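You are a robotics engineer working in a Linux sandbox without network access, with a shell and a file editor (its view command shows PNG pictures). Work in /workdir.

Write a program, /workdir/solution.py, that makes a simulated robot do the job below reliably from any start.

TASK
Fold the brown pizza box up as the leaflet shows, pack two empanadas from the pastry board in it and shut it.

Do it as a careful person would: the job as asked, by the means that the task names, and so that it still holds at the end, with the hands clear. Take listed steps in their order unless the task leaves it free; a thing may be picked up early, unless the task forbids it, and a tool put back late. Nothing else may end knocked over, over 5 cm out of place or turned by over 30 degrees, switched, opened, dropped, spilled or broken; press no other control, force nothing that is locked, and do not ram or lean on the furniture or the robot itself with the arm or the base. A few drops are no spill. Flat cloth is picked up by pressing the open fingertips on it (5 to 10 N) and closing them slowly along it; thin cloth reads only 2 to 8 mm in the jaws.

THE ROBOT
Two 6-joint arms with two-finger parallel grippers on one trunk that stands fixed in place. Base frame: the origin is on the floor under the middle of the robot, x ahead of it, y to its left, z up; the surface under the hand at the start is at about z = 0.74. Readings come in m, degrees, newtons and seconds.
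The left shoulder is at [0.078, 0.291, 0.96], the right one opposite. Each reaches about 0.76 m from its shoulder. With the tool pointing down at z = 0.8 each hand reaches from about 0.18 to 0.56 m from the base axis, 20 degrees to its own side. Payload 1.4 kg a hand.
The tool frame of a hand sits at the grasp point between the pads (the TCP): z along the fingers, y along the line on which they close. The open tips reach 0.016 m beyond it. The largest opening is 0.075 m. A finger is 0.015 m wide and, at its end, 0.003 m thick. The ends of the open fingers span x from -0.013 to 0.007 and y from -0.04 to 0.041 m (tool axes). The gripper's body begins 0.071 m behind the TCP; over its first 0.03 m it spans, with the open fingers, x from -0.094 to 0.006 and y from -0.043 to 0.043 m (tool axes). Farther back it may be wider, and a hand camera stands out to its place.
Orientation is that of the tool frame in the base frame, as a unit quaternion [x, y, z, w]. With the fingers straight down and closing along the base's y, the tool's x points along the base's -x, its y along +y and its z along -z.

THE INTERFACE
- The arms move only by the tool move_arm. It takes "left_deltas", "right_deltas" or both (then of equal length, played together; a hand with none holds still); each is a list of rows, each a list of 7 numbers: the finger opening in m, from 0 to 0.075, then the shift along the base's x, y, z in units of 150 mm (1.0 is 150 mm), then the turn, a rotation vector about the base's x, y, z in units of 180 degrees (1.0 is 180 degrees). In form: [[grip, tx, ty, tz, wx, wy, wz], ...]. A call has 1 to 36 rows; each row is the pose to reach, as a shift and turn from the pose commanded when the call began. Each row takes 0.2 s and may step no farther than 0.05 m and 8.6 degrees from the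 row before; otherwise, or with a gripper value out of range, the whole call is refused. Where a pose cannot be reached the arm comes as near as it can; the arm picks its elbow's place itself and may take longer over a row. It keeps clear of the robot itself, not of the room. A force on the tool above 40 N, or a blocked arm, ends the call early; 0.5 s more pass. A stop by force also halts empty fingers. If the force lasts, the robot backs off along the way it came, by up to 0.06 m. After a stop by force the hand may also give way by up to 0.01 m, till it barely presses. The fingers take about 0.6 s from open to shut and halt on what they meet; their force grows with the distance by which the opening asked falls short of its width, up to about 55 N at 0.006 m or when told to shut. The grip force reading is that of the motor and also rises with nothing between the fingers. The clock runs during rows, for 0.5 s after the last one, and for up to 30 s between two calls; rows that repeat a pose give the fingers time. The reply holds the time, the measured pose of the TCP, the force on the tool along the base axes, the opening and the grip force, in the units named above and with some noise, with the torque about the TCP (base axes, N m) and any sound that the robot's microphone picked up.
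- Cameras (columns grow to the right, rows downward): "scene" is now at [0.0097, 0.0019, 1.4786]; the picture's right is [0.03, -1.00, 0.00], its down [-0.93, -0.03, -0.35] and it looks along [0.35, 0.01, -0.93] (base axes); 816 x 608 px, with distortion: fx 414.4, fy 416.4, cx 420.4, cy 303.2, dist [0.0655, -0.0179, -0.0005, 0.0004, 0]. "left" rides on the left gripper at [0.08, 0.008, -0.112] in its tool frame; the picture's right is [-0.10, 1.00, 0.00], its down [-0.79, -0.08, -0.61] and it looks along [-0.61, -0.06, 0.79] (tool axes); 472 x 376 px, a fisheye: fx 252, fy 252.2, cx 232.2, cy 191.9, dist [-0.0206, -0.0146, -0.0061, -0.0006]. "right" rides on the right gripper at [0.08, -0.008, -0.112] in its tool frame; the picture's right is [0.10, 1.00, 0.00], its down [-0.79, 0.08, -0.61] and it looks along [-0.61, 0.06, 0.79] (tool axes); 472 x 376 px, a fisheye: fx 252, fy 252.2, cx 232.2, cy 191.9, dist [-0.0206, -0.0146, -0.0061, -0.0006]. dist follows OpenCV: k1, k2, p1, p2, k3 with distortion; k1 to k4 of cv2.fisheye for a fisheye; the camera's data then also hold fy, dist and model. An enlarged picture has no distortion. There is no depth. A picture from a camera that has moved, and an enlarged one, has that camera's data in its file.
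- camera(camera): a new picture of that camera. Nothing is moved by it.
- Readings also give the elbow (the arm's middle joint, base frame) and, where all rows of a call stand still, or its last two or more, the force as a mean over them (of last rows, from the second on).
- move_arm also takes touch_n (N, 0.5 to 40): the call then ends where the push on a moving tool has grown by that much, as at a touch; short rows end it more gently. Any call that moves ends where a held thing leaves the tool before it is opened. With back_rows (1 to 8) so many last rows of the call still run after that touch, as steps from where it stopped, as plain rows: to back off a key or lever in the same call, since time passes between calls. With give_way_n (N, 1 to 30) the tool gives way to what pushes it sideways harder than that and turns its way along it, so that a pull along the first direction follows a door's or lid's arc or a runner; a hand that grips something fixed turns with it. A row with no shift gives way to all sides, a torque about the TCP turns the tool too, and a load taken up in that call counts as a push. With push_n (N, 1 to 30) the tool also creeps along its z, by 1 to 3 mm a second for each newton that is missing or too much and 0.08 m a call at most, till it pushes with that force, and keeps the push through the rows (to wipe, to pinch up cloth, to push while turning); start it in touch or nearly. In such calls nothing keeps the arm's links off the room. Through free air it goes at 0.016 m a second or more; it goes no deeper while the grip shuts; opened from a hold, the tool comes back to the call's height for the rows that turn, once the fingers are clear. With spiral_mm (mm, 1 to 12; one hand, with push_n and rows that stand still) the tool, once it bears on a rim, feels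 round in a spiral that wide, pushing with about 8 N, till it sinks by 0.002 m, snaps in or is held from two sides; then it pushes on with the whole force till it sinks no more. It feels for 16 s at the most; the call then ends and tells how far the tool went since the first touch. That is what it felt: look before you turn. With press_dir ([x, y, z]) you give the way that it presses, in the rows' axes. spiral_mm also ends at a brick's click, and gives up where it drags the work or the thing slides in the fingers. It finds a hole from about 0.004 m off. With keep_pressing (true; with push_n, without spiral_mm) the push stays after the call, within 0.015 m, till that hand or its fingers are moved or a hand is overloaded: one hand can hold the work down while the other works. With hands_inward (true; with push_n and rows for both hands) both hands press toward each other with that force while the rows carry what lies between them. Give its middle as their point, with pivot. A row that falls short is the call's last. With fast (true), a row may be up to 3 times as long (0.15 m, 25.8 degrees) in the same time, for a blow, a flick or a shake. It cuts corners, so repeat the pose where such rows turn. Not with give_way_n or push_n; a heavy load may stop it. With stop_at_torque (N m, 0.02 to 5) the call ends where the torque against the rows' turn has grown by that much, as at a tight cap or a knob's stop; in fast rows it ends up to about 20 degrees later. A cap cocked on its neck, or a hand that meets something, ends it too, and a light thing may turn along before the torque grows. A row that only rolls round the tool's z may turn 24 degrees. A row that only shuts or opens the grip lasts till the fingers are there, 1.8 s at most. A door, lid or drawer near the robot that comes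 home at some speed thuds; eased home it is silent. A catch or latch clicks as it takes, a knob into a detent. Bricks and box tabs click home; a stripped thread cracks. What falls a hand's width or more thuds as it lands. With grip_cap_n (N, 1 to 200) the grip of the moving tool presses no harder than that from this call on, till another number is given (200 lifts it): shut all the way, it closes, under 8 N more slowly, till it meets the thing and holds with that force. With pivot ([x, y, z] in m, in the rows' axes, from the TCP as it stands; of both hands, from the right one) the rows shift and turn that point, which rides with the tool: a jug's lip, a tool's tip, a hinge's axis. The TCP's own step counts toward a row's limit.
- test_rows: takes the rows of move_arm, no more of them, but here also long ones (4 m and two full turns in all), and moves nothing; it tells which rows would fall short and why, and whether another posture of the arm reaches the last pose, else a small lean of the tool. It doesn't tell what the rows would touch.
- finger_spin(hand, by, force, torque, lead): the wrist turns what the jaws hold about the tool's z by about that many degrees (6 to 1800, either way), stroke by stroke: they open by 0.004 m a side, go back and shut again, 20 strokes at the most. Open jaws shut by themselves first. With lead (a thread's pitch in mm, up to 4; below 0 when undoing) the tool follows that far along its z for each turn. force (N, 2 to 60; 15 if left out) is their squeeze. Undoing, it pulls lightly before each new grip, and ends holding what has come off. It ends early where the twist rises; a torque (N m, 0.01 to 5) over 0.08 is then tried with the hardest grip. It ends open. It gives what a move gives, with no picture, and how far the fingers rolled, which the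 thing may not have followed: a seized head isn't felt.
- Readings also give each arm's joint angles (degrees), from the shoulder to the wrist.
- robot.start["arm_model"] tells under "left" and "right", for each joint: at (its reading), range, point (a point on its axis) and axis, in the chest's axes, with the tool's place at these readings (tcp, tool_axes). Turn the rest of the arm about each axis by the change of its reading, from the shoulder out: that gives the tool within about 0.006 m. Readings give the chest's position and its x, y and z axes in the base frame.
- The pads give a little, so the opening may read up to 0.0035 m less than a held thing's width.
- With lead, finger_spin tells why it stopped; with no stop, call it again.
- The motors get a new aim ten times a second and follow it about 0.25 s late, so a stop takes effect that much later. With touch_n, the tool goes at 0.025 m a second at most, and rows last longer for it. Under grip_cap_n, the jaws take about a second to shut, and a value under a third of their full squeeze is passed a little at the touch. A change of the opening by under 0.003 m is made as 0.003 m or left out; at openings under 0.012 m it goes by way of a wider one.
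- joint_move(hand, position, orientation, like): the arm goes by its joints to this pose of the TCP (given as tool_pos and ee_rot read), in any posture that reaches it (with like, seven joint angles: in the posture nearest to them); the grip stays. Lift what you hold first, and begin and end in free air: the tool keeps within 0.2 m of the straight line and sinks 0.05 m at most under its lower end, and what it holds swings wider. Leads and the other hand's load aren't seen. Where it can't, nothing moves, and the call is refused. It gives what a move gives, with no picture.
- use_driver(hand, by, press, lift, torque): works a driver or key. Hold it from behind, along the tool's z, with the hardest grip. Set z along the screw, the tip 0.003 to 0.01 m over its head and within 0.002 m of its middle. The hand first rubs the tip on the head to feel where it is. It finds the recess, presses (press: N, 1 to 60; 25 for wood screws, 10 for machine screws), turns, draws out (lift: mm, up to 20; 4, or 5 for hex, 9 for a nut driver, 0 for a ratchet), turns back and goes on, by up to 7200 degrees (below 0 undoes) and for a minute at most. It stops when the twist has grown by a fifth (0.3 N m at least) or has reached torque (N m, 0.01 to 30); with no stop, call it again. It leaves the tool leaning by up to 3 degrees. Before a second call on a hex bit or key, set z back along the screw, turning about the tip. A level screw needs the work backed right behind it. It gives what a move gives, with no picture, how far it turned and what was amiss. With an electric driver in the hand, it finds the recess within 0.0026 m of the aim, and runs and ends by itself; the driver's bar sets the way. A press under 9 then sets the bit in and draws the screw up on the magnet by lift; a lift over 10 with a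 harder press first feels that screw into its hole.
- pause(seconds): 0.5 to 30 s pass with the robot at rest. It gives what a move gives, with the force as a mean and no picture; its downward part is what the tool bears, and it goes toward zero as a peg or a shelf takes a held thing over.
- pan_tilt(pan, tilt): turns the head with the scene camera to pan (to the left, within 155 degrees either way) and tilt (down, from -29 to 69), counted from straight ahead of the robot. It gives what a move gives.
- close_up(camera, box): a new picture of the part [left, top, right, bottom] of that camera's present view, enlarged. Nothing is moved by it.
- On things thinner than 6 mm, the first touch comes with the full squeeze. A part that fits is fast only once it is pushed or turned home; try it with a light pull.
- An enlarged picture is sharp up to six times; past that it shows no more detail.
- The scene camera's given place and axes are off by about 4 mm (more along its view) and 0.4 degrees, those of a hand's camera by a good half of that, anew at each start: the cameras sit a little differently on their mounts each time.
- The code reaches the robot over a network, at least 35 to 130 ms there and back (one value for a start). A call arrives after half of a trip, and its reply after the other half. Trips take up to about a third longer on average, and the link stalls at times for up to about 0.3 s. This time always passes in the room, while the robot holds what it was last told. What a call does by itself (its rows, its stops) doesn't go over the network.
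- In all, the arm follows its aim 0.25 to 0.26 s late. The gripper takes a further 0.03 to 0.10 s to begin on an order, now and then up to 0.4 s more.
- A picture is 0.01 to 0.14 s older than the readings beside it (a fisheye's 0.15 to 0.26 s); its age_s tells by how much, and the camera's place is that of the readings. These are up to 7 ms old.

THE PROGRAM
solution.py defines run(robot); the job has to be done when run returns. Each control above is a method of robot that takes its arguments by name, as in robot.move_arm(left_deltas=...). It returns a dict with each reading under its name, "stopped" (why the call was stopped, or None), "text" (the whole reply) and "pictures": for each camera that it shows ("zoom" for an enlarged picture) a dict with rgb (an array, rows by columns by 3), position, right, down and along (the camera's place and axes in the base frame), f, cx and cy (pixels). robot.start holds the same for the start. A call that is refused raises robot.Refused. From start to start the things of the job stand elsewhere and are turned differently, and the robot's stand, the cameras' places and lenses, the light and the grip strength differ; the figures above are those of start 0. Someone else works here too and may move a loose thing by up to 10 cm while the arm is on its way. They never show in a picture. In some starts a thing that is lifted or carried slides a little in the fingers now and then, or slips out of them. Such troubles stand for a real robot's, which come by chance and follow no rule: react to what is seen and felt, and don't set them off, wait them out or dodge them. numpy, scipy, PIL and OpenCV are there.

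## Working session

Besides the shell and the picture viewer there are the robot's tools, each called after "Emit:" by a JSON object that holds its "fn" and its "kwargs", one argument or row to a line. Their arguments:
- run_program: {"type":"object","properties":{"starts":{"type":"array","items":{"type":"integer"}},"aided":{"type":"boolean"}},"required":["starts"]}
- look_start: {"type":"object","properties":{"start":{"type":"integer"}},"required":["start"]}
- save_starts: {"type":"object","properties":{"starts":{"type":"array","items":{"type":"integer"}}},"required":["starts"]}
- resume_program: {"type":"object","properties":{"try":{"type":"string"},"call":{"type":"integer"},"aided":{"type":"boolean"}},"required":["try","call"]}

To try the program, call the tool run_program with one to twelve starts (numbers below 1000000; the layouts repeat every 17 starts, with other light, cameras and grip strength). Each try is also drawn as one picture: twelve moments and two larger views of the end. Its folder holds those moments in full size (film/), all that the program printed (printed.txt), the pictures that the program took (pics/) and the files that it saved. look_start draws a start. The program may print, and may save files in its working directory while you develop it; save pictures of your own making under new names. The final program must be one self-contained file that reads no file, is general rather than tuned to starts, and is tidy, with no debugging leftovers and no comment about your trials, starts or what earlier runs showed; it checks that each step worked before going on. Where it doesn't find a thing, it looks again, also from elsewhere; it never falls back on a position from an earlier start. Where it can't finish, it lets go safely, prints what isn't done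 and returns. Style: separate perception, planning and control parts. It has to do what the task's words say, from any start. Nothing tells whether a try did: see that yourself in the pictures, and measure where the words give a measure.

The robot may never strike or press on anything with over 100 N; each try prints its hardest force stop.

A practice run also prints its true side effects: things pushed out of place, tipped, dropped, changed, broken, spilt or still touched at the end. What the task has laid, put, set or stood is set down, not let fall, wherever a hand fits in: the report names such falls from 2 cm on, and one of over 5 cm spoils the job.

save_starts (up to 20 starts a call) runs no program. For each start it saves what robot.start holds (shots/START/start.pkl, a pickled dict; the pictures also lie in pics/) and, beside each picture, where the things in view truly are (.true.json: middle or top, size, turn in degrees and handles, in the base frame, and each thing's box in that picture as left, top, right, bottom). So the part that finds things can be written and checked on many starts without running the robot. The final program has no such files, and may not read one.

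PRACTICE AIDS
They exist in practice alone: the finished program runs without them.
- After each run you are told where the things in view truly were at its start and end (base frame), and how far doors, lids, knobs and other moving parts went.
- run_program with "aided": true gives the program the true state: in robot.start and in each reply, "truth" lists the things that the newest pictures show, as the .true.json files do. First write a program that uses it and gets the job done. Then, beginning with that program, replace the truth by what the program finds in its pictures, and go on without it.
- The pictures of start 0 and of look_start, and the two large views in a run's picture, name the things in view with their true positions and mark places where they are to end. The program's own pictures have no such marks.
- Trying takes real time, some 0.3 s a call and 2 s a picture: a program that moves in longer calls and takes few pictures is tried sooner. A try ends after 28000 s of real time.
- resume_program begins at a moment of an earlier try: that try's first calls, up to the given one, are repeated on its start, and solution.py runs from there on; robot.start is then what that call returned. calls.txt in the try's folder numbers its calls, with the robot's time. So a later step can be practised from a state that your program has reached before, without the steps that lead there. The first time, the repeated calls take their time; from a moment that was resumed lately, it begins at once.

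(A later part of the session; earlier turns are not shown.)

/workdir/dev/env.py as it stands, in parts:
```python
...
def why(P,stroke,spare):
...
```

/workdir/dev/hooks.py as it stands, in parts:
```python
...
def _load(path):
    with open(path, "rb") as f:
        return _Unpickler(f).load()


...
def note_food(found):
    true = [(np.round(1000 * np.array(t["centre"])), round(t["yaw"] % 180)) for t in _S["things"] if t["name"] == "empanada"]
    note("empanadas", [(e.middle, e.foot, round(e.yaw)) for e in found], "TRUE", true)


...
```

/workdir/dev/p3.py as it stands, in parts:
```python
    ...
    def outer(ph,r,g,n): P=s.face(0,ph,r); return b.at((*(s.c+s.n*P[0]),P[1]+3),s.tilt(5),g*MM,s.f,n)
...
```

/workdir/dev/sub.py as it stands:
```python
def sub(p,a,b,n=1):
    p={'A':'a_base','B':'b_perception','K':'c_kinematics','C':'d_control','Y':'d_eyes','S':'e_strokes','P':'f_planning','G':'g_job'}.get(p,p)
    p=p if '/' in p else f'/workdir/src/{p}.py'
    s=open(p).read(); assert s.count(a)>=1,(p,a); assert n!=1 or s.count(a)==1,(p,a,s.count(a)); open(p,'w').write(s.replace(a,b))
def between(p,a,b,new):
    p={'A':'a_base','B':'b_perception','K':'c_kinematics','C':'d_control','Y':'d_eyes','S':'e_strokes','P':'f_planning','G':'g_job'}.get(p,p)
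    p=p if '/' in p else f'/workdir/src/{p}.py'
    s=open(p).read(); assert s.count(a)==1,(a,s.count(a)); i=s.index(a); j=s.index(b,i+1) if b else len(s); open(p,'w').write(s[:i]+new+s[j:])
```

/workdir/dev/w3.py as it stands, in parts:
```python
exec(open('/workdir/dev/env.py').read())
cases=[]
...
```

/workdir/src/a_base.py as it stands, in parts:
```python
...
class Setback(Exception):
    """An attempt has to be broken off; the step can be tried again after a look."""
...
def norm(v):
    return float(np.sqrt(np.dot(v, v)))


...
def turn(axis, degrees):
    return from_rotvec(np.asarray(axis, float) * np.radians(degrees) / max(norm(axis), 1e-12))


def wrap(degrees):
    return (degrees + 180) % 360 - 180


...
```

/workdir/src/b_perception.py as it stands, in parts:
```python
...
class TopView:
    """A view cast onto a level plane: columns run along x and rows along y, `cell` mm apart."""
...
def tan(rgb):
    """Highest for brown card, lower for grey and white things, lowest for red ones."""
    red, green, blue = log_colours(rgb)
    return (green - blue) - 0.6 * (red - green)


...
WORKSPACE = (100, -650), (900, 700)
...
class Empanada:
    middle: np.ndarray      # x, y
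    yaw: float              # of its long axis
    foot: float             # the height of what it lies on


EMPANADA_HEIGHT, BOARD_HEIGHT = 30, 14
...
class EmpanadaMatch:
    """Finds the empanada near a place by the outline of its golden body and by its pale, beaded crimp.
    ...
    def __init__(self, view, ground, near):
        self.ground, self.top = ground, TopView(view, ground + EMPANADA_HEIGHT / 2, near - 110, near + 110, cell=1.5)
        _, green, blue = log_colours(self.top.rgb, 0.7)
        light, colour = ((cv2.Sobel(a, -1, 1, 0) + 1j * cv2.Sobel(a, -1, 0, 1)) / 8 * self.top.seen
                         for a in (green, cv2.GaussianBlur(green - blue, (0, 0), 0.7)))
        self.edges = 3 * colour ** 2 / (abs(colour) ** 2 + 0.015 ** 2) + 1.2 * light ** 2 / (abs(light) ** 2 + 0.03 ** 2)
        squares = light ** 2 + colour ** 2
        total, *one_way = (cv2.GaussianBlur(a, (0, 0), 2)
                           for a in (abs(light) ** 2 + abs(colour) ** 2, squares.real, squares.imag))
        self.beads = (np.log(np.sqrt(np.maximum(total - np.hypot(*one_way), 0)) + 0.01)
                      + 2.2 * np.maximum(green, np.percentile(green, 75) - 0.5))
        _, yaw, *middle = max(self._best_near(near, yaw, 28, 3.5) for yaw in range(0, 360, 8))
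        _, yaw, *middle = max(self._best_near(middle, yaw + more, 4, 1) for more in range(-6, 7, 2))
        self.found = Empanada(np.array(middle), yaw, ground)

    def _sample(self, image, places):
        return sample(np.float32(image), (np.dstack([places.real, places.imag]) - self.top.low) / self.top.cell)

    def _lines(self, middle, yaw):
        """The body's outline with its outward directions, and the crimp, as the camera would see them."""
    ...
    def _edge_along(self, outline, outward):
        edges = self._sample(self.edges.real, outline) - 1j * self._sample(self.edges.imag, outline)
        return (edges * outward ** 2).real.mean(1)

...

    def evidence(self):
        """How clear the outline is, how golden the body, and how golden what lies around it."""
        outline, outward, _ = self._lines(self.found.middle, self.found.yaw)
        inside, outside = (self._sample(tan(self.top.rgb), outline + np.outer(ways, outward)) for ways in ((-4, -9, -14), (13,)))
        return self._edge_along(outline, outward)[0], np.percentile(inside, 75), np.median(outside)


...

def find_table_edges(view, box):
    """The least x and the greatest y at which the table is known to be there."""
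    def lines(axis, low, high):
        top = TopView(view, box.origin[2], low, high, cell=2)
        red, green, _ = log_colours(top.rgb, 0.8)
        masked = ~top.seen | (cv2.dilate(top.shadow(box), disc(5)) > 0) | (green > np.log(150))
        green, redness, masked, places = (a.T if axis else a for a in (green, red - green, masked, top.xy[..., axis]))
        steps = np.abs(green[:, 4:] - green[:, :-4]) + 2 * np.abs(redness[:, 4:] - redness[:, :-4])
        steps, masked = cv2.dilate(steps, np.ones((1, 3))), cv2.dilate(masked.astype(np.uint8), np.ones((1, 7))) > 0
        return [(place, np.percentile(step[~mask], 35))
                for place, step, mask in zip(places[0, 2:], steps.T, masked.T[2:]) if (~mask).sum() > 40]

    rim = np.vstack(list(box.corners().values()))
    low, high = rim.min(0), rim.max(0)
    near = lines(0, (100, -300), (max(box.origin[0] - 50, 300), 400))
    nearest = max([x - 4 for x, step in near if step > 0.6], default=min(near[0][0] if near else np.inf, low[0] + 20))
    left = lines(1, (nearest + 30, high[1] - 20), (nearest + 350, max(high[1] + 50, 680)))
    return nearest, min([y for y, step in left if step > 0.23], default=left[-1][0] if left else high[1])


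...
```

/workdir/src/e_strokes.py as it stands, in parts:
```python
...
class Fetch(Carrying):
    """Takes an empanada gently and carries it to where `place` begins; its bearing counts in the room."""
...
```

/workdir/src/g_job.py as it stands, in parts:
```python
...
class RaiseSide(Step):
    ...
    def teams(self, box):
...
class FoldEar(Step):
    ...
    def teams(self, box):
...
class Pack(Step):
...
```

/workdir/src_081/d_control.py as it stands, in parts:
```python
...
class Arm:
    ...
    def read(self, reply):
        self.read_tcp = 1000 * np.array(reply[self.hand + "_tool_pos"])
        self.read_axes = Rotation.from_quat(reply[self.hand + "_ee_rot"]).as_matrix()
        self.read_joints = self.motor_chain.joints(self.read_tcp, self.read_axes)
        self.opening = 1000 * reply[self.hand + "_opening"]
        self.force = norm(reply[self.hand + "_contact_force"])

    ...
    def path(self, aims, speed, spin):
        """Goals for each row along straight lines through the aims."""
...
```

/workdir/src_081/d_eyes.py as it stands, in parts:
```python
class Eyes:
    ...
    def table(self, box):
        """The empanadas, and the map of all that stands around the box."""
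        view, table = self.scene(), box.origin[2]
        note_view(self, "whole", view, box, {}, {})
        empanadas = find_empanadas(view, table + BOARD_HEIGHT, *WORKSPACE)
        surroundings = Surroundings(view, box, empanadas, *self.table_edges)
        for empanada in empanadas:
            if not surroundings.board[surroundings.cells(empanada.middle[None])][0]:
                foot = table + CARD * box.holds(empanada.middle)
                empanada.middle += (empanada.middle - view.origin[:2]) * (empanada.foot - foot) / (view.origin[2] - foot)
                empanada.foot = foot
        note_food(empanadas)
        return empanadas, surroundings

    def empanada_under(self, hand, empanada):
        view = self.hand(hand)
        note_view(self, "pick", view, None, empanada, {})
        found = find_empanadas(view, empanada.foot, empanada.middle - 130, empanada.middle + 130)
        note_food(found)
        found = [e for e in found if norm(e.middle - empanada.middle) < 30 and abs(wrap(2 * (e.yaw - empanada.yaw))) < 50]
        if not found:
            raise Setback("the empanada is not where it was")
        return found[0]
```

```bash
cd /workdir && cat > /tmp/ed.py <<'EOF'
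import sys; sys.path.insert(0,'/workdir/dev')
from sub import *
between('B','    def evidence(self):','def find_table_edges','''    def convincing(self):
        """Whether the outline is clear, and the body more golden than what lies around it."""
        outline, outward, _ = self._lines(self.best.middle, self.best.yaw)
        inside, outside = (self._sample(tan(self.top.rgb), outline + np.outer(ways, outward))
                           for ways in ((-4, -9, -14), (13,)))
        return (self._edge_along(outline, outward)[0] > 1.2
                and np.percentile(inside, 75) > max(0.28, np.median(outside) + 0.19))


def find_empanadas(view, ground):
    """The empanadas in the workspace, taken to lie on something `ground` high."""
    top = TopView(view, ground + EMPANADA_HEIGHT / 2, *WORKSPACE, cell=3)
    golden = np.float32(np.maximum(tan(top.rgb), 0) * top.seen)
    spots, found = cv2.GaussianBlur(golden, (0, 0), 3) - 0.5 * cv2.blur(golden, (35, 35)), []
    for _ in range(6):
        spot = top.xy[np.unravel_index(spots.argmax(), spots.shape)]
        match = EmpanadaMatch(view, ground, spot)
        if match.convincing() and all(norm(match.best.middle - e.middle) > 40 for e in found):
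            found.append(match.best)
        along, across, _ = np.moveaxis((top.xy - match.best.middle) @ turn(Z, match.best.yaw)[:2], -1, 0)
        spots[(np.hypot(along / 65, across / 35) < 1) | (np.linalg.norm(top.xy - spot, axis=2) < 25)] = -1
    return found


''')
sub('B','self.found = Empanada','self.best = Empanada')
sub('B','yaw: float              # of its long axis','yaw: float              # of its long axis, with the crimp to the left')
sub('Y','find_empanadas(view, table + BOARD_HEIGHT, *WORKSPACE)','find_empanadas(view, table + BOARD_HEIGHT)')
between('Y','        found = find_empanadas(view, empanada.foot',None,'''        match = EmpanadaMatch(view, empanada.foot, empanada.middle)
        found = match.best
        note_food([found])
        if not match.convincing() or norm(found.middle - empanada.middle) > 26 or abs(wrap(2 * (found.yaw - empanada.yaw))) > 56:
            raise Setback("the empanada is not where it was")
        return found
''')
EOF
python3 /tmp/ed.py; python3 dev/lg.py 081_start38 900 935 | cut -c1-260; python3 dev/lg.py 081_start36 835 895 | cut -c1-220
```

```text
== 081_start38
900 empanadas [(([321.2, -316]), (754.0), 49), (([250.9, -289.6]), (754.0), 54)] TRUE [(([252., -275., 769]), 74), (([339., -309., 769]), 62)]
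902 Fetch r [-95.8 -380.5 54.6] > [-96 -381 54] F [0 0 0] R4 o75 |378,68,6
904 Fetch r [-93.7 -382.1 21.2] > [-96 -381 18] F [0 0 0] R3 o75 |378,68,6
910 Fetch r [-100.9 -380.2 17.2] > [-96 -381 18] F [0 0 0] R2 o41 |378,68,6
912 Fetch r [-103 -378.8 62.7] > [-96 -381 66] F [0 0 0] R5 o41 |378,68,6
914 STOP stopped in row 15 (right hand): the held thing left the tool; the commanded pose is now the measured one
914 Fetch r [10.2 -50.4 63] > [10 -50 63] F [0 0 0] R2 o16 |376,112,8
914 SETBACK pack two empanadas the empanada slipped
914 PIN left [0 0 0]
919 PIN right [-1.3 4.7 -0.2]
921 lost ((0.9874866809786004), (1.0)) [-1.7 44.1 2.2]
923 LOOK [375.3 117 8.1] err[-0.7 5 0.1]
924 empanadas [(([242.9, -280.3]), (754.0), 59)] TRUE [(([406., -2., 752]), 28), (([252., -275., 769]), 74)]
924 STEP pack two empanadas box [375.3 117 8.1] BW=28 FBE=88 FFE=88 FS=90 FW=55 FL=90 W=89 IW=95 L=-1 NBE=88 NFE=88 NS=90 NW=50 WT=84 TRUE BW=28 FBE=86 FFE=90 FS=89 FW=55 FL=90 W=89 IW=87 L=-1 N
925 LOOK [375 117 8.1] err[-1 5 0.1]
926 empanadas [(([243.1, -280]), (754.0), 59)] TRUE [(([406., -2., 752]), 28), (([252., -275., 769]), 74)]
926 relocation (Tow(left, 90, [-0.5 0]),) [325 150 -15] spare 1 serves 2 of 4
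929 GLANCE LEFT [374.9 117.2 7.6] err[-1.1 5.2 -0.4]
931 Tow l [-82.2 0.2 24.7] > [-82 0 24] F [0 0 0] R2 o30 |376,112,8
933 Tow l [-82.4 2 21.7] > [-82 0 24] F [0 0 0] R2 o3 |376,111,7
935 Tow l [-121.2 70.6 23.3] > [-121 71 24] F [0 0 0] R6 o3 |324,142,-15 tilt1.0
== 081_start36
835 empanadas [(([442.1, -355.4]), (754.0), 19), (([408.5, 123.9]), (743.0), 88)] TRUE [(([416., 127., 758]), 89), (([444., -356., 769]), 21)]
835 STEP pack two empanadas box [388.2 117.1 4.8] BW=27 FBE=88 FFE=88 FS=90 FW=47 FL=91 W=89 IW=96 L=-1 NBE=88 NFE=88 NS=90 NW=56 WT=83 TRUE BW=27 FBE=87 FFE=90 FS=89 FW=47 FL=91 W=89 IW=87 L=-1
835 strokes (Place(right, 270, [-0 -32]),)
838 empanadas [(([440.7, -360.5]), (754.0), 24)] TRUE [(([416., 127., 758]), 89), (([444., -356., 769]), 21)]
840 Fetch r [17.7 -481.4 60.9] > [12 -480 54] F [0 0 0] R4 o75 |391,122,4
844 Fetch r [14.1 -481 19.5] > [12 -480 18] F [0 0 0] R3 o75 |391,122,4
848 Fetch r [12.8 -480.6 18.4] > [12 -480 18] F [0 0 0] R4 o44 |391,122,4
850 STOP stopped in row 5 (right hand): the held thing left the tool; the commanded pose is now the measured one
850 Fetch r [10.3 -480.2 62.8] > [10 -480 63] F [0 0 0] R1 o23 |391,122,4
850 SETBACK pack two empanadas the empanada slipped
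850 PIN left [0 0 0]
855 PIN right [2.8 1.2 -3]
857 LOOK [388.2 117.1 4.9] err[-2.8 -4.9 0.9]
858 empanadas [(([447.6, -364.8]), (754.0), 17), (([408.5, 124]), (743.0), 89)] TRUE [(([416., 127., 758]), 89), (([450., -365., 769]), 21)]
858 STEP pack two empanadas box [388.2 117.1 4.9] BW=27 FBE=88 FFE=88 FS=90 FW=47 FL=91 W=89 IW=96 L=-1 NBE=88 NFE=88 NS=90 NW=56 WT=83 TRUE BW=27 FBE=87 FFE=90 FS=89 FW=47 FL=91 W=89 IW=87 L=-1
858 strokes (Place(right, 270, [-0 -32]),)
861 empanadas [(([447.2, -369.2]), (754.0), 25)] TRUE [(([416., 127., 758]), 89), (([450., -365., 769]), 21)]
863 Fetch r [18.9 -488.2 56.1] > [17 -490 54] F [0 0 0] R5 o75 |391,122,4
867 Fetch r [15.7 -488.9 17.5] > [17 -490 18] F [0 0 0] R3 o75 |391,122,4
873 Fetch r [17 -488.7 17.3] > [17 -490 18] F [0 0 0] R1 o45 |391,122,4
875 Fetch r [11.8 -487.5 59.6] > [17 -490 66] F [0 0 0] R5 o45 |391,122,4
877 Fetch r [-34.1 1.2 59.9] > [-32 5 66] F [0 0 0] R11 o45 |391,122,4
878 GLANCE RIGHT [385 115.8 4.3] err[-6 -6.2 0.3]
880 Place r [-34.5 1.2 8.3] > [-32 5 12] F [0 0 0] R3 o45 |391,122,4
888 Place r [-30.6 6.5 6.1] > [-32 5 7] F [0 0 0] R4 o54 |391,122,4
890 Place r [-32.6 4.2 73.4] > [-32 5 75] F [0 0 0] R5 o54 |391,122,4
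893 LOOK [388.7 117.1 4.9] err[-2.3 -4.9 0.9]
894 empanadas [] TRUE [(([415., 127., 758]), 89), (([356., 121., 758]), 88)]
894 STEP pack two empanadas box [388.7 117.1 4.9] BW=27 FBE=88 FFE=88 FS=90 FW=47 FL=91 W=89 IW=96 L=-1 NBE=88 NFE=88 NS=90 NW=56 WT=83 TRUE BW=27 FBE=87 FFE=90 FS=89 FW=47 FL=91 W=89 IW=87 L=-1
894 strokes (Place(right, 270, [-0 -32]),)
894 SETBACK pack two empanadas no empanada is seen within reach
895 LOOK [387.9 117 4.7] err[-3.1 -5 0.7]
```

```bash
cd /workdir && ls runs/081_start38 | grep -v ck_; cat runs/081_start38/printed.txt; sed -n '908,916p' runs/081_start38/calls.txt | cut -c1-300; grep -h "Fetch\|Place" runs/08[12]*/log.txt | grep -v strokes | awk '{print $1,$3,$0}' | grep -o "^[0-9]* [A-Za-z]*\|R[0-9]* o[0-9]*" | paste -sd' ' | fold -w 220 | head -30; cat src/f_planning.py
```

```text
calls.txt
film
film.png
log.txt
pics
printed.txt
solution.py
views
Gave up: could not pack two empanadas. Not done: pack two empanadas; shut the lid.
908 1147.4 s move_arm
909 1147.5 s test_rows
910 1152.4 s move_arm
911 1152.5 s test_rows
912 1154.0 s move_arm
913 1154.1 s test_rows
914 1158.7 s move_arm
915 1159.5 s joint_move
916 1159.6 s test_rows
807 Fetch R3 o75 815 Fetch R3 o75 821 Fetch R6 o43 823 Fetch R4 o43 825 Fetch R15 o43 828 Place R2 o43 836 Place R3 o52 838 Place R5 o52 854 Fetch R4 o75 860 Fetch R3 o75 866 Fetch R6 o44 868 Fetch R5 o44 870 Fetch R10 o
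44 873 Place R4 o44 881 Place R4 o53 883 Place R4 o53 808 Fetch R4 o74 812 Fetch R4 o74 814 Fetch R4 o43 816 Fetch R6 o43 818 Fetch R14 o43 821 Place R6 o43 829 Place R2 o52 831 Place R4 o52 840 Fetch R4 o75 844 Fetch R3
 o75 848 Fetch R4 o44 850 Fetch R1 o23 863 Fetch R5 o75 867 Fetch R3 o75 873 Fetch R1 o45 875 Fetch R5 o45 877 Fetch R11 o45 880 Place R3 o45 888 Place R4 o54 890 Place R5 o54 902 Fetch R4 o75 904 Fetch R3 o75 910 Fetch 
R2 o41 912 Fetch R5 o41 914 Fetch R2 o16 892 Fetch R3 o75 900 Fetch R3 o75 902 Fetch R2 o43 904 Fetch R6 o43 908 Fetch R18 o43 911 Place R3 o43 919 Place R4 o52 921 Place R4 o52 840 Fetch R3 o75 842 Fetch R4 o75 848 Fetc
h R4 o44 850 Fetch R4 o44 852 Fetch R12 o44 855 Place R1 o44 863 Place R3 o53 865 Place R4 o53 902 Fetch R3 o75 910 Fetch R4 o75 914 Fetch R5 o45 916 Fetch R5 o45 918 Fetch R14 o45 921 Place R7 o45 929 Place R5 o54 931 P
lace R4 o54 816 Fetch R4 o75 824 Fetch R4 o75 828 Fetch R3 o45 830 Fetch R5 o45 832 Fetch R12 o45 835 Place R2 o45 841 Place R3 o54 843 Place R4 o54 852 Fetch R4 o75 860 Fetch R4 o75 864 Fetch R4 o45 866 Fetch R5 o45 868
 Fetch R9 o45 871 Place R3 o45 879 Place R3 o54 881 Place R3 o54 802 Fetch R3 o75 810 Fetch R3 o75 816 Fetch R5 o45 818 Fetch R5 o45 820 Fetch R5 o45 823 Place R5 o45 831 Place R3 o54 833 Place R4 o54 849 Fetch R4 o75 85
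7 Fetch R4 o75 863 Fetch R3 o45 865 Fetch R5 o45 867 Fetch R14 o45 870 Place R4 o45 878 Place R6 o54 880 Place R5 o54 810 Fetch R3 o74 816 Fetch R3 o74 822 Fetch R2 o44 824 Fetch R5 o44 826 Fetch R16 o44 829 Place R3 o44
 837 Place R4 o52 839 Place R4 o52 855 Fetch R4 o75 863 Fetch R4 o75 869 Fetch R4 o44 871 Fetch R5 o44 873 Fetch R15 o44 876 Place R5 o44 884 Place R2 o54 886 Place R4 o54


# ---------------------------------------------------------------------------------------
# Planning: how to hold the hands, how to get them there, and where the box has to lie
# ---------------------------------------------------------------------------------------

def stances(cameras, leans_u, leans_v):
    """All (camera, lean, cost); the first value of each list is the best one."""
    return [(camera, (u, v), abs(camera - cameras[0]) / 60 + np.hypot(u - leans_u[0], v - leans_v[0]) / 20)
            for camera in cameras for u in leans_u for v in leans_v if np.hypot(u, v) <= 46]


def level_stances(cameras, leans):
    """Stances that keep both fingertips at one height: they lean toward the camera's side, or away."""
    return [(camera, lean * np.array(cos_sin(camera)), 0.3 * i + abs(lean - leans[0]) / 15)
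            for i, camera in enumerate(cameras) for lean in leans]


def holders(hand, box, spots, force):
    sign = 1 if hand == "left" else -1
    cameras = (135, 90, 180, 240) if hand == "left" else (230, 120, 180, 270, 320)
    return [Hold(hand, box, camera, lean, cost + 0.3 * i, spot=spot, force=force) for i, spot in enumerate(spots)
            for camera, lean, cost in stances(cameras, (0, -20, 15), (10 * sign, 25 * sign))]


class Planner:
    """`spare` is 1 when planning ahead, for a box that may yet end up a little off, and else 0."""

    IDEAL = np.array([385, 90, 8])
    PLACES = np.array(list(itertools.product(range(250, 500, 15), range(-30, 241, 30), range(-25, 56, 10))))
    PARK = {"left": (260, 450, 980), "right": (260, -450, 980)}

    def __init__(self, arms):
        self.arms, self.surroundings = arms, None

    def shapes(self, stroke, spare):
        """The arm at each of the stroke's keys, as it will be and as it is commanded; None if one won't do."""
        arm, keys = self.arms[stroke.hand], stroke.keys()
        aims, postures = [stroke.hover(), *keys] if type(stroke).hover is not Stroke.hover else keys, []
        for aim in aims:
            q = arm.chain.joints(aim.tcp, aim.axes)
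            postures.append(q)
            if not (arm.allows(q, 4 + 2 * spare) and arm.allows(arm.pushing(q, aim.wrench), 2 + 2 * spare)):
                return None
        shapes = []
        for aim, q in zip(aims, postures):
            shape, asked = both = arm.shapes(q, aim.opening, aim.wrench)
            if (min(shape.shelf_gap + 8, asked.shelf_gap) < 8 * spare
                    or not self.surroundings.clear_of(shape.hand, 8 + 6 * spare, stroke.at_food)
                    or not self.surroundings.on_table(shape.hand, 5 * spare)
                    or (aim.box or stroke.box).distance(shape.above_tips, stroke.touches) < 0.8):
                return None
            shapes.append(both)
        return shapes[-len(keys):]

    def choose(self, teams, spare=0):
        """The cheapest strokes, one for each role of a team, that reach and keep clear of everything."""
        shapes = lru_cache(None)(lambda stroke: self.shapes(stroke, spare))
        teams = [team for team in teams if all(any(map(shapes, role)) for role in team)]
        choices = sorted((strokes for team in teams for strokes in itertools.product(*team)),
                         key=lambda strokes: sum(stroke.cost for stroke in strokes))
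        best, widest = None, 10 + 4 * spare
        for strokes in itertools.islice((strokes for strokes in choices if all(map(shapes, strokes))), 400):
            if len(strokes) == 1:
                return strokes
            first, second = map(shapes, strokes)
            gap = np.inf
            for a, b in reversed(list(itertools.zip_longest(first, second, fillvalue=second[-1]))):
                gap = min(gap, *(p.gap(q) for p, q in zip(a, b)))
                if gap < widest:
                    break
            if gap >= 18:
                return strokes
            if gap > widest:
                best, widest = strokes, gap
        return best

    def route(self, hand, aim, box):
        """Goals that take a hand, which is already clear of the box, to an aim."""
        arm, still = self.arms[hand], self.arms[other(hand)]
        still = still.shapes(*still.goal)
        start, end = arm.goal[0], arm.chain.joints(aim.tcp, aim.axes)
        if not arm.allows(end, 1.5):
            raise NoWay(f"the {hand} hand cannot reach")

        def moved(q, up=0, swing=0):
            linkage = arm.chain.linkage(q + swing * np.radians(25 if hand == "left" else -25) * np.eye(6)[0])
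            return np.clip(arm.chain.joints(linkage.tcp + up * Z, linkage.axes), *(arm.chain.limits + [0.1, -0.1]).T
                           + arm.offsets)

        def room(q):
            shape, asked = arm.shapes(q, max(aim.opening, arm.opening))
            return np.array([min(shape.gap(still[0]), asked.gap(still[1])) - 20, box.distance(shape.hand) - 15,
                             min(shape.shelf_gap + 8, asked.shelf_gap),
                             shape.hand[:, 2].min() - box.origin[2] - 55,
                             0 if self.surroundings is None or self.surroundings.clear_of(shape.hand, 8) else -20])

        middle, needed, best = (start + end) / 2, np.minimum(np.minimum(room(start), room(end)), 0), (-np.inf, None)
        for vias in ([], [moved(middle, 70)], [moved(end, 60)], [moved(start, 80), moved(end, 80)], [moved(end, 0, 1)],
                     [moved(start, 0, 1), moved(end, 0, 1)], [moved(start, 80, 1), moved(end, 80, 1)],
                     [moved(start, 150), moved(end, 150)], [moved(start, 150, 1), moved(end, 150)]):
            path = []
            for a, b in zip([start, *vias], [*vias, end]):
                length = norm(arm.chain.linkage(b).tcp - arm.chain.linkage(a).tcp)
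                rows = 1 + int(max(length / 36, np.abs(b - a).max() / 0.11))
                path += [a + t * (b - a) for t in (easing(rows) if b is end else np.arange(1, rows + 1) / rows)]
            best = max(best, (min((room(q) - needed).min() for q in path), path), key=lambda pair: pair[0])
            if best[0] > -3:
                break
        note("route", hand, round(best[0]), len(best[1])) if best[0] <= -3 else None
        if best[0] < -10:
            raise NoWay(f"no free way for the {hand} hand")
        return [(q, aim.opening, NO_WRENCH) for q in best[1]]

    def lies_free(self, box, margin, overhang=0):
        """Whether the box's floor is on the known table, and all of the box clear of other things."""
        corners = box.corners()
        rim = np.vstack([np.linspace(c, np.roll(c, 1, 0), 8).reshape(-1, 3) for c in corners.values()])
        return (self.surroundings.on_table(corners["floor"], margin - overhang)
                and self.surroundings.clear_of(rim, margin))

    def way(self, box, goal):
        """The strokes that move the box to the goal."""
        (x, y, yaw), (goal_x, goal_y, goal_yaw) = box.place, goal.place
        for via in ([], [box.placed(goal_x, goal_y, yaw)], [box.placed(x, y, goal_yaw)], [box.placed(x, goal_y, yaw)]):
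            way = [box, *via, goal]
            if all(self.lies_free(box.placed(*a.place + t * (b.place - a.place)), 0, overhang=25)
                   for a, b in zip(way, way[1:]) for t in (0.25, 0.5, 0.75, 1)):
                strokes = self.choose(self.movers(box, way[1:]))
                if strokes:
                    return strokes
        return None

    def movers(self, box, way):
        """A wall that stands is a handle; else two hands press on panels that lie flat."""
        tows = []
        if box.angles["inner wall"] > 80:
            tows += [Tow("right", box, *stance, way=way, spot=(0, FrontWall.MIDDLE), touches=FrontWall.touches)
                     for stance in level_stances((180,), (10, 0, 22, 32))]
        for side, sign in SIDES.items():
            sag = 90 - box.angles[side + " side"]
            if sag < 22:
                tows += [Tow(hand, box, camera, lean + (sign * sag, 0), cost + 1, way=way,
                             spot=(sign * (HALF_U + 0.4 * sag), 0), touches=(side + " side",))
                         for hand, cameras in zip(HANDS, ((90, 270), (270, 90)))
                         for camera, lean, cost in level_stances(cameras, (0, 12, 25, -10))]
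        teams = [(tows,)]
        for i, spots in enumerate([(98, -98), (160, -30), (35, -98), (200, 20)]):
            if (spots[0] < HALF_V or box.angles["back wall"] < 6) and (spots[1] > -HALF_V or box.angles["front wall"] < 6):
                teams.append([[Drag(hand, box, camera, lean, cost + 3 + i / 3, way=way, spot=(0, v), partner=(0, partner),
                                    shoulder=self.arms[hand].chain.base)
                               for camera, lean, cost in stances(180 - sign * np.array([90, 45, 0]), (0, 15),
                                                                 sign * np.array([15, 30]))]
                              for hand, sign, v, partner in zip(HANDS, (1, -1), spots, spots[::-1])])
        return teams

    def relocation(self, box, needs):
        """The strokes that bring the box to where the longest run of the coming needs can be met.

        A need is a function that gives the teams for a box, and the creases' angles at that time.
        """
        weights = np.array([1, 0.7, 2.5])
        costs = (np.linalg.norm((self.PLACES - self.IDEAL) * weights, axis=1)
                 + 0.4 * np.linalg.norm((self.PLACES - box.place) * weights, axis=1))
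        for spare in (1, 0):
            best, most, patience = None, 0, 120
            for place in self.PLACES[np.argsort(costs)]:
                goal = box.placed(*place)

                def met(index):
                    teams, angles = needs[index]
                    state = goal.folded(angles)
                    return self.lies_free(state, 8 + 6 * spare) and self.choose(teams(state), spare)

                if not self.lies_free(goal, 8):
                    continue
                strokes = all(map(met, range(most, -1, -1))) and self.way(box, goal)
                if strokes:
                    best, most = strokes, next((i for i in range(most + 1, len(needs)) if not met(i)), len(needs))
                patience -= bool(best)
                if most == len(needs) or not patience:
                    break
            if best:
                note("relocation", best, best[0].way[-1].place, "spare", spare, "serves", most, "of", len(needs))
                return best
        return None
```

```bash
cd /workdir && cat > /tmp/t.py <<'EOF'
exec(open('/workdir/dev/env.py').read())
job,st=_load('/workdir/runs/081_start39/ck_925.pkl')
P=job.planner; box=job.box; print(job.empanadas,box.place)
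e=Empanada(np.array([639.,-206]),-87,754)
pk=Pack()
for g in itertools.product((24, 14, 32, 4), (0, -8, 8, -15, 15, -22, 22)):
    out=[]
    for pl in pk.teams(box,(-32,5),[g])[0][0]:
        w=why(P,pl,0); out.append(f'P{pl.camera}:'+(w[0] if w else 'ok'))
    for cam in (e.yaw,e.yaw+180):
        f=Fetch('right',box,cam,g,0,empanada=e,place=pl); w=why(P,f,0); out.append(f'F{cam}:'+(w[0] if w else 'ok'))
    print(g,out)
EOF
python3 /tmp/t.py; python3 dev/lg.py 081_start39 885 927 | cut -c1-200
```

```text
[Empanada(middle=array([ 648.9, -206.8]), yaw=np.float64(89.54509901788299), foot=np.float64(754.0)), Empanada(middle=array([471. ,  77.7]), yaw=np.float64(91.8798351901111), foot=np.float64(743.0))] [435.5  76.   -2.7]
(24, 0) ['P270:ok', 'P90:k0:qj5=-27', 'F-87:k0:qj2=-8', 'F93:k0:qj2=-8']
(24, -8) ['P270:ok', 'P90:k0:qj5=-24', 'F-87:k0:qj2=-8', 'F93:k0:qj3=-12']
(24, 8) ['P270:ok', 'P90:k0:qj5=-30', 'F-87:k0:qj2=-8', 'F93:k0:qj2=-8']
(24, -15) ['P270:k2:card near side=-0.8', 'P90:k0:qj3=-26', 'F-87:k1:things', 'F93:k0:qj3=-18']
(24, 15) ['P270:ok', 'P90:k0:qj5=-32', 'F-87:k0:qj3=-14', 'F93:k0:qj2=-8']
(24, -22) ['P270:k2:card near side=-1.4', 'P90:k0:qj3=-29', 'F-87:k1:things', 'F93:k0:qj3=-24']
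(24, 22) ['P270:k0:qj2=-8', 'P90:k0:qj5=-34', 'F-87:k0:qj3=-20', 'F93:k3:qj5=2']
(14, 0) ['P270:ok', 'P90:k0:qj5=-23', 'F-87:k0:qj2=-8', 'F93:k0:qj2=-8']
(14, -8) ['P270:ok', 'P90:k0:qj5=-21', 'F-87:k0:qj2=-8', 'F93:k0:qj3=-9']
(14, 8) ['P270:k0:qj2=1', 'P90:k0:qj5=-25', 'F-87:k0:qj2=-8', 'F93:k0:qj2=-8']
(14, -15) ['P270:k2:card near side=-0.8', 'P90:k0:qj3=-19', 'F-87:k3:qj5=-26', 'F93:k0:qj3=-16']
(14, 15) ['P270:k0:qj2=-8', 'P90:k0:qj5=-27', 'F-87:k0:qj3=-13', 'F93:k0:qj2=0']
(14, -22) ['P270:k2:card near side=-1.5', 'P90:k0:qj3=-24', 'F-87:k3:qj5=-27', 'F93:k0:qj3=-22']
(14, 22) ['P270:k0:qj2=-8', 'P90:k0:qj5=-29', 'F-87:k0:qj3=-19', 'F93:k4:qj5=-6']
(32, 0) ['P270:ok', 'P90:k0:qj5=-31', 'F-87:k0:qj2=-8', 'F93:k0:qj2=-8']
(32, -8) ['P270:ok', 'P90:k0:qj3=-28', 'F-87:k0:qj2=-8', 'F93:k0:qj3=-14']
(32, 8) ['P270:ok', 'P90:k0:qj5=-33', 'F-87:k0:qj3=-8', 'F93:k0:qj2=-8']
(32, -15) ['P270:k2:card near side=-0.9', 'P90:k0:qj3=-31', 'F-87:k1:things', 'F93:k0:qj3=-20']
(32, 15) ['P270:ok', 'P90:k0:qj5=-36', 'F-87:k0:qj3=-15', 'F93:k0:qj2=-8']
(32, -22) ['P270:k2:card near side=-1.4', 'P90:k0:qj3=-34', 'F-87:k1:things', 'F93:k0:qj3=-26']
(32, 22) ['P270:ok', 'P90:k0:qj5=-38', 'F-87:k0:qj3=-22', 'F93:k3:qj5=-2']
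(4, 0) ['P270:k0:qj2=-8', 'P90:k0:qj5=-20', 'F-87:k0:qj2=-8', 'F93:k0:qj2=-8']
(4, -8) ['P270:ok', 'P90:k0:qj5=-17', 'F-87:k0:qj2=-8', 'F93:k0:qj3=-8']
(4, 8) ['P270:k0:qj2=-8', 'P90:k0:qj5=-22', 'F-87:k0:qj2=-8', 'F93:k0:qj2=-8']
(4, -15) ['P270:k2:card near side=-0.1', 'P90:k0:qj5=-15', 'F-87:k0:qj2=-8', 'F93:k0:qj3=-14']
(4, 15) ['P270:k0:qj2=-8', 'P90:k0:qj5=-24', 'F-87:k0:qj3=-13', 'F93:k4:qj5=-2']
(4, -22) ['P270:k2:card near side=-1.5', 'P90:k0:qj3=-18', 'F-87:k3:qj5=-23', 'F93:k0:qj3=-20']
(4, 22) ['P270:k0:qj3=-10', 'P90:k0:qj5=-25', 'F-87:k0:qj3=-19', 'F93:k4:qj5=-2']
== 081_start39
887 LOOK [435.5 76 -2.9] BW:28/30 L:2/-0 NW:54/52 err[0.5 1 0.1]
887 STEP pack two empanadas box [435.5 76 -2.9] BW=30 FBE=88 FFE=88 FS=90 FW=52 FL=92 W=89 IW=96 NBE=88 NFE=88 NS=90 NW=52 WT=83 TRUE BW=30 FBE=89 FFE=90 FS=90 FW=52 FL=92 W=89 IW=86 NBE=89 NFE=
887 strokes (Place(right, 270, [-0 -24]),)
890 empanadas [(([551.7, -225.8]), (754.0), 97), (([641.5, -211.8]), (754.0), 90)] TRUE [(([547., -222., 769]), 105), (([639., -206., 769]), 93)]
892 Fetch r [127.9 -296.2 45.7] > [131 -296 55] F [0 0 0] R3 o75 |435,75,-3
900 Fetch r [131.2 -295.9 17.9] > [131 -296 18] F [0 0 0] R3 o75 |435,75,-3
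902 Fetch r [129.1 -296.7 13.3] > [131 -296 18] F [0 0 0] R2 o43 |435,75,-3
904 Fetch r [129.4 -294.8 64.3] > [131 -296 67] F [0 0 0] R6 o43 |435,75,-3
908 Fetch r [32 1.5 62.3] > [32 5 66] F [0 0 0] R18 o43 |435,75,-3
909 GLANCE RIGHT [436.1 77.3 -3.5] err[1.1 2.3 -0.5]
911 Place r [31.5 2 7.7] > [32 5 12] F [0 0 0] R3 o43 |435,75,-3
919 Place r [29.2 5.8 6.6] > [32 5 7] F [0 0 0] R4 o52 |435,75,-3
921 Place r [30.2 6 71.8] > [32 5 75] F [0 0 0] R4 o52 |435,75,-3
924 LOOK [435.5 76 -2.7] err[0.5 1 0.3]
925 empanadas [(([648.9, -206.8]), (754.0), 90), (([471 , 77.7]), (743.0), 92)] TRUE [(([462., 76., 758]), 92), (([639., -206., 769]), 93)]
925 STEP pack two empanadas box [435.5 76 -2.7] BW=30 FBE=88 FFE=88 FS=90 FW=52 FL=92 W=89 IW=96 NBE=88 NFE=88 NS=90 NW=52 WT=83 TRUE BW=30 FBE=89 FFE=90 FS=90 FW=52 FL=92 W=89 IW=86 NBE=89 NFE=
925 strokes (Place(right, 270, [-0 -24]),)
925 SETBACK pack two empanadas no empanada is seen within reach
926 LOOK [435.5 76 -2.7] err[0.5 1 0.3]
927 empanadas [(([647.9, -206.8]), (754.0), 90), (([470.8, 77.8]), (743.0), 92)] TRUE [(([462., 76., 758]), 92), (([639., -206., 769]), 93)]
927 STEP pack two empanadas box [435.5 76 -2.7] BW=30 FBE=88 FFE=88 FS=90 FW=52 FL=92 W=89 IW=96 NBE=88 NFE=88 NS=90 NW=52 WT=83 TRUE BW=30 FBE=89 FFE=90 FS=90 FW=52 FL=92 W=89 IW=86 NBE=89 NFE=
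927 strokes (Place(right, 270, [-0 -32]),)
927 SETBACK pack two empanadas no empanada is seen within reach
```

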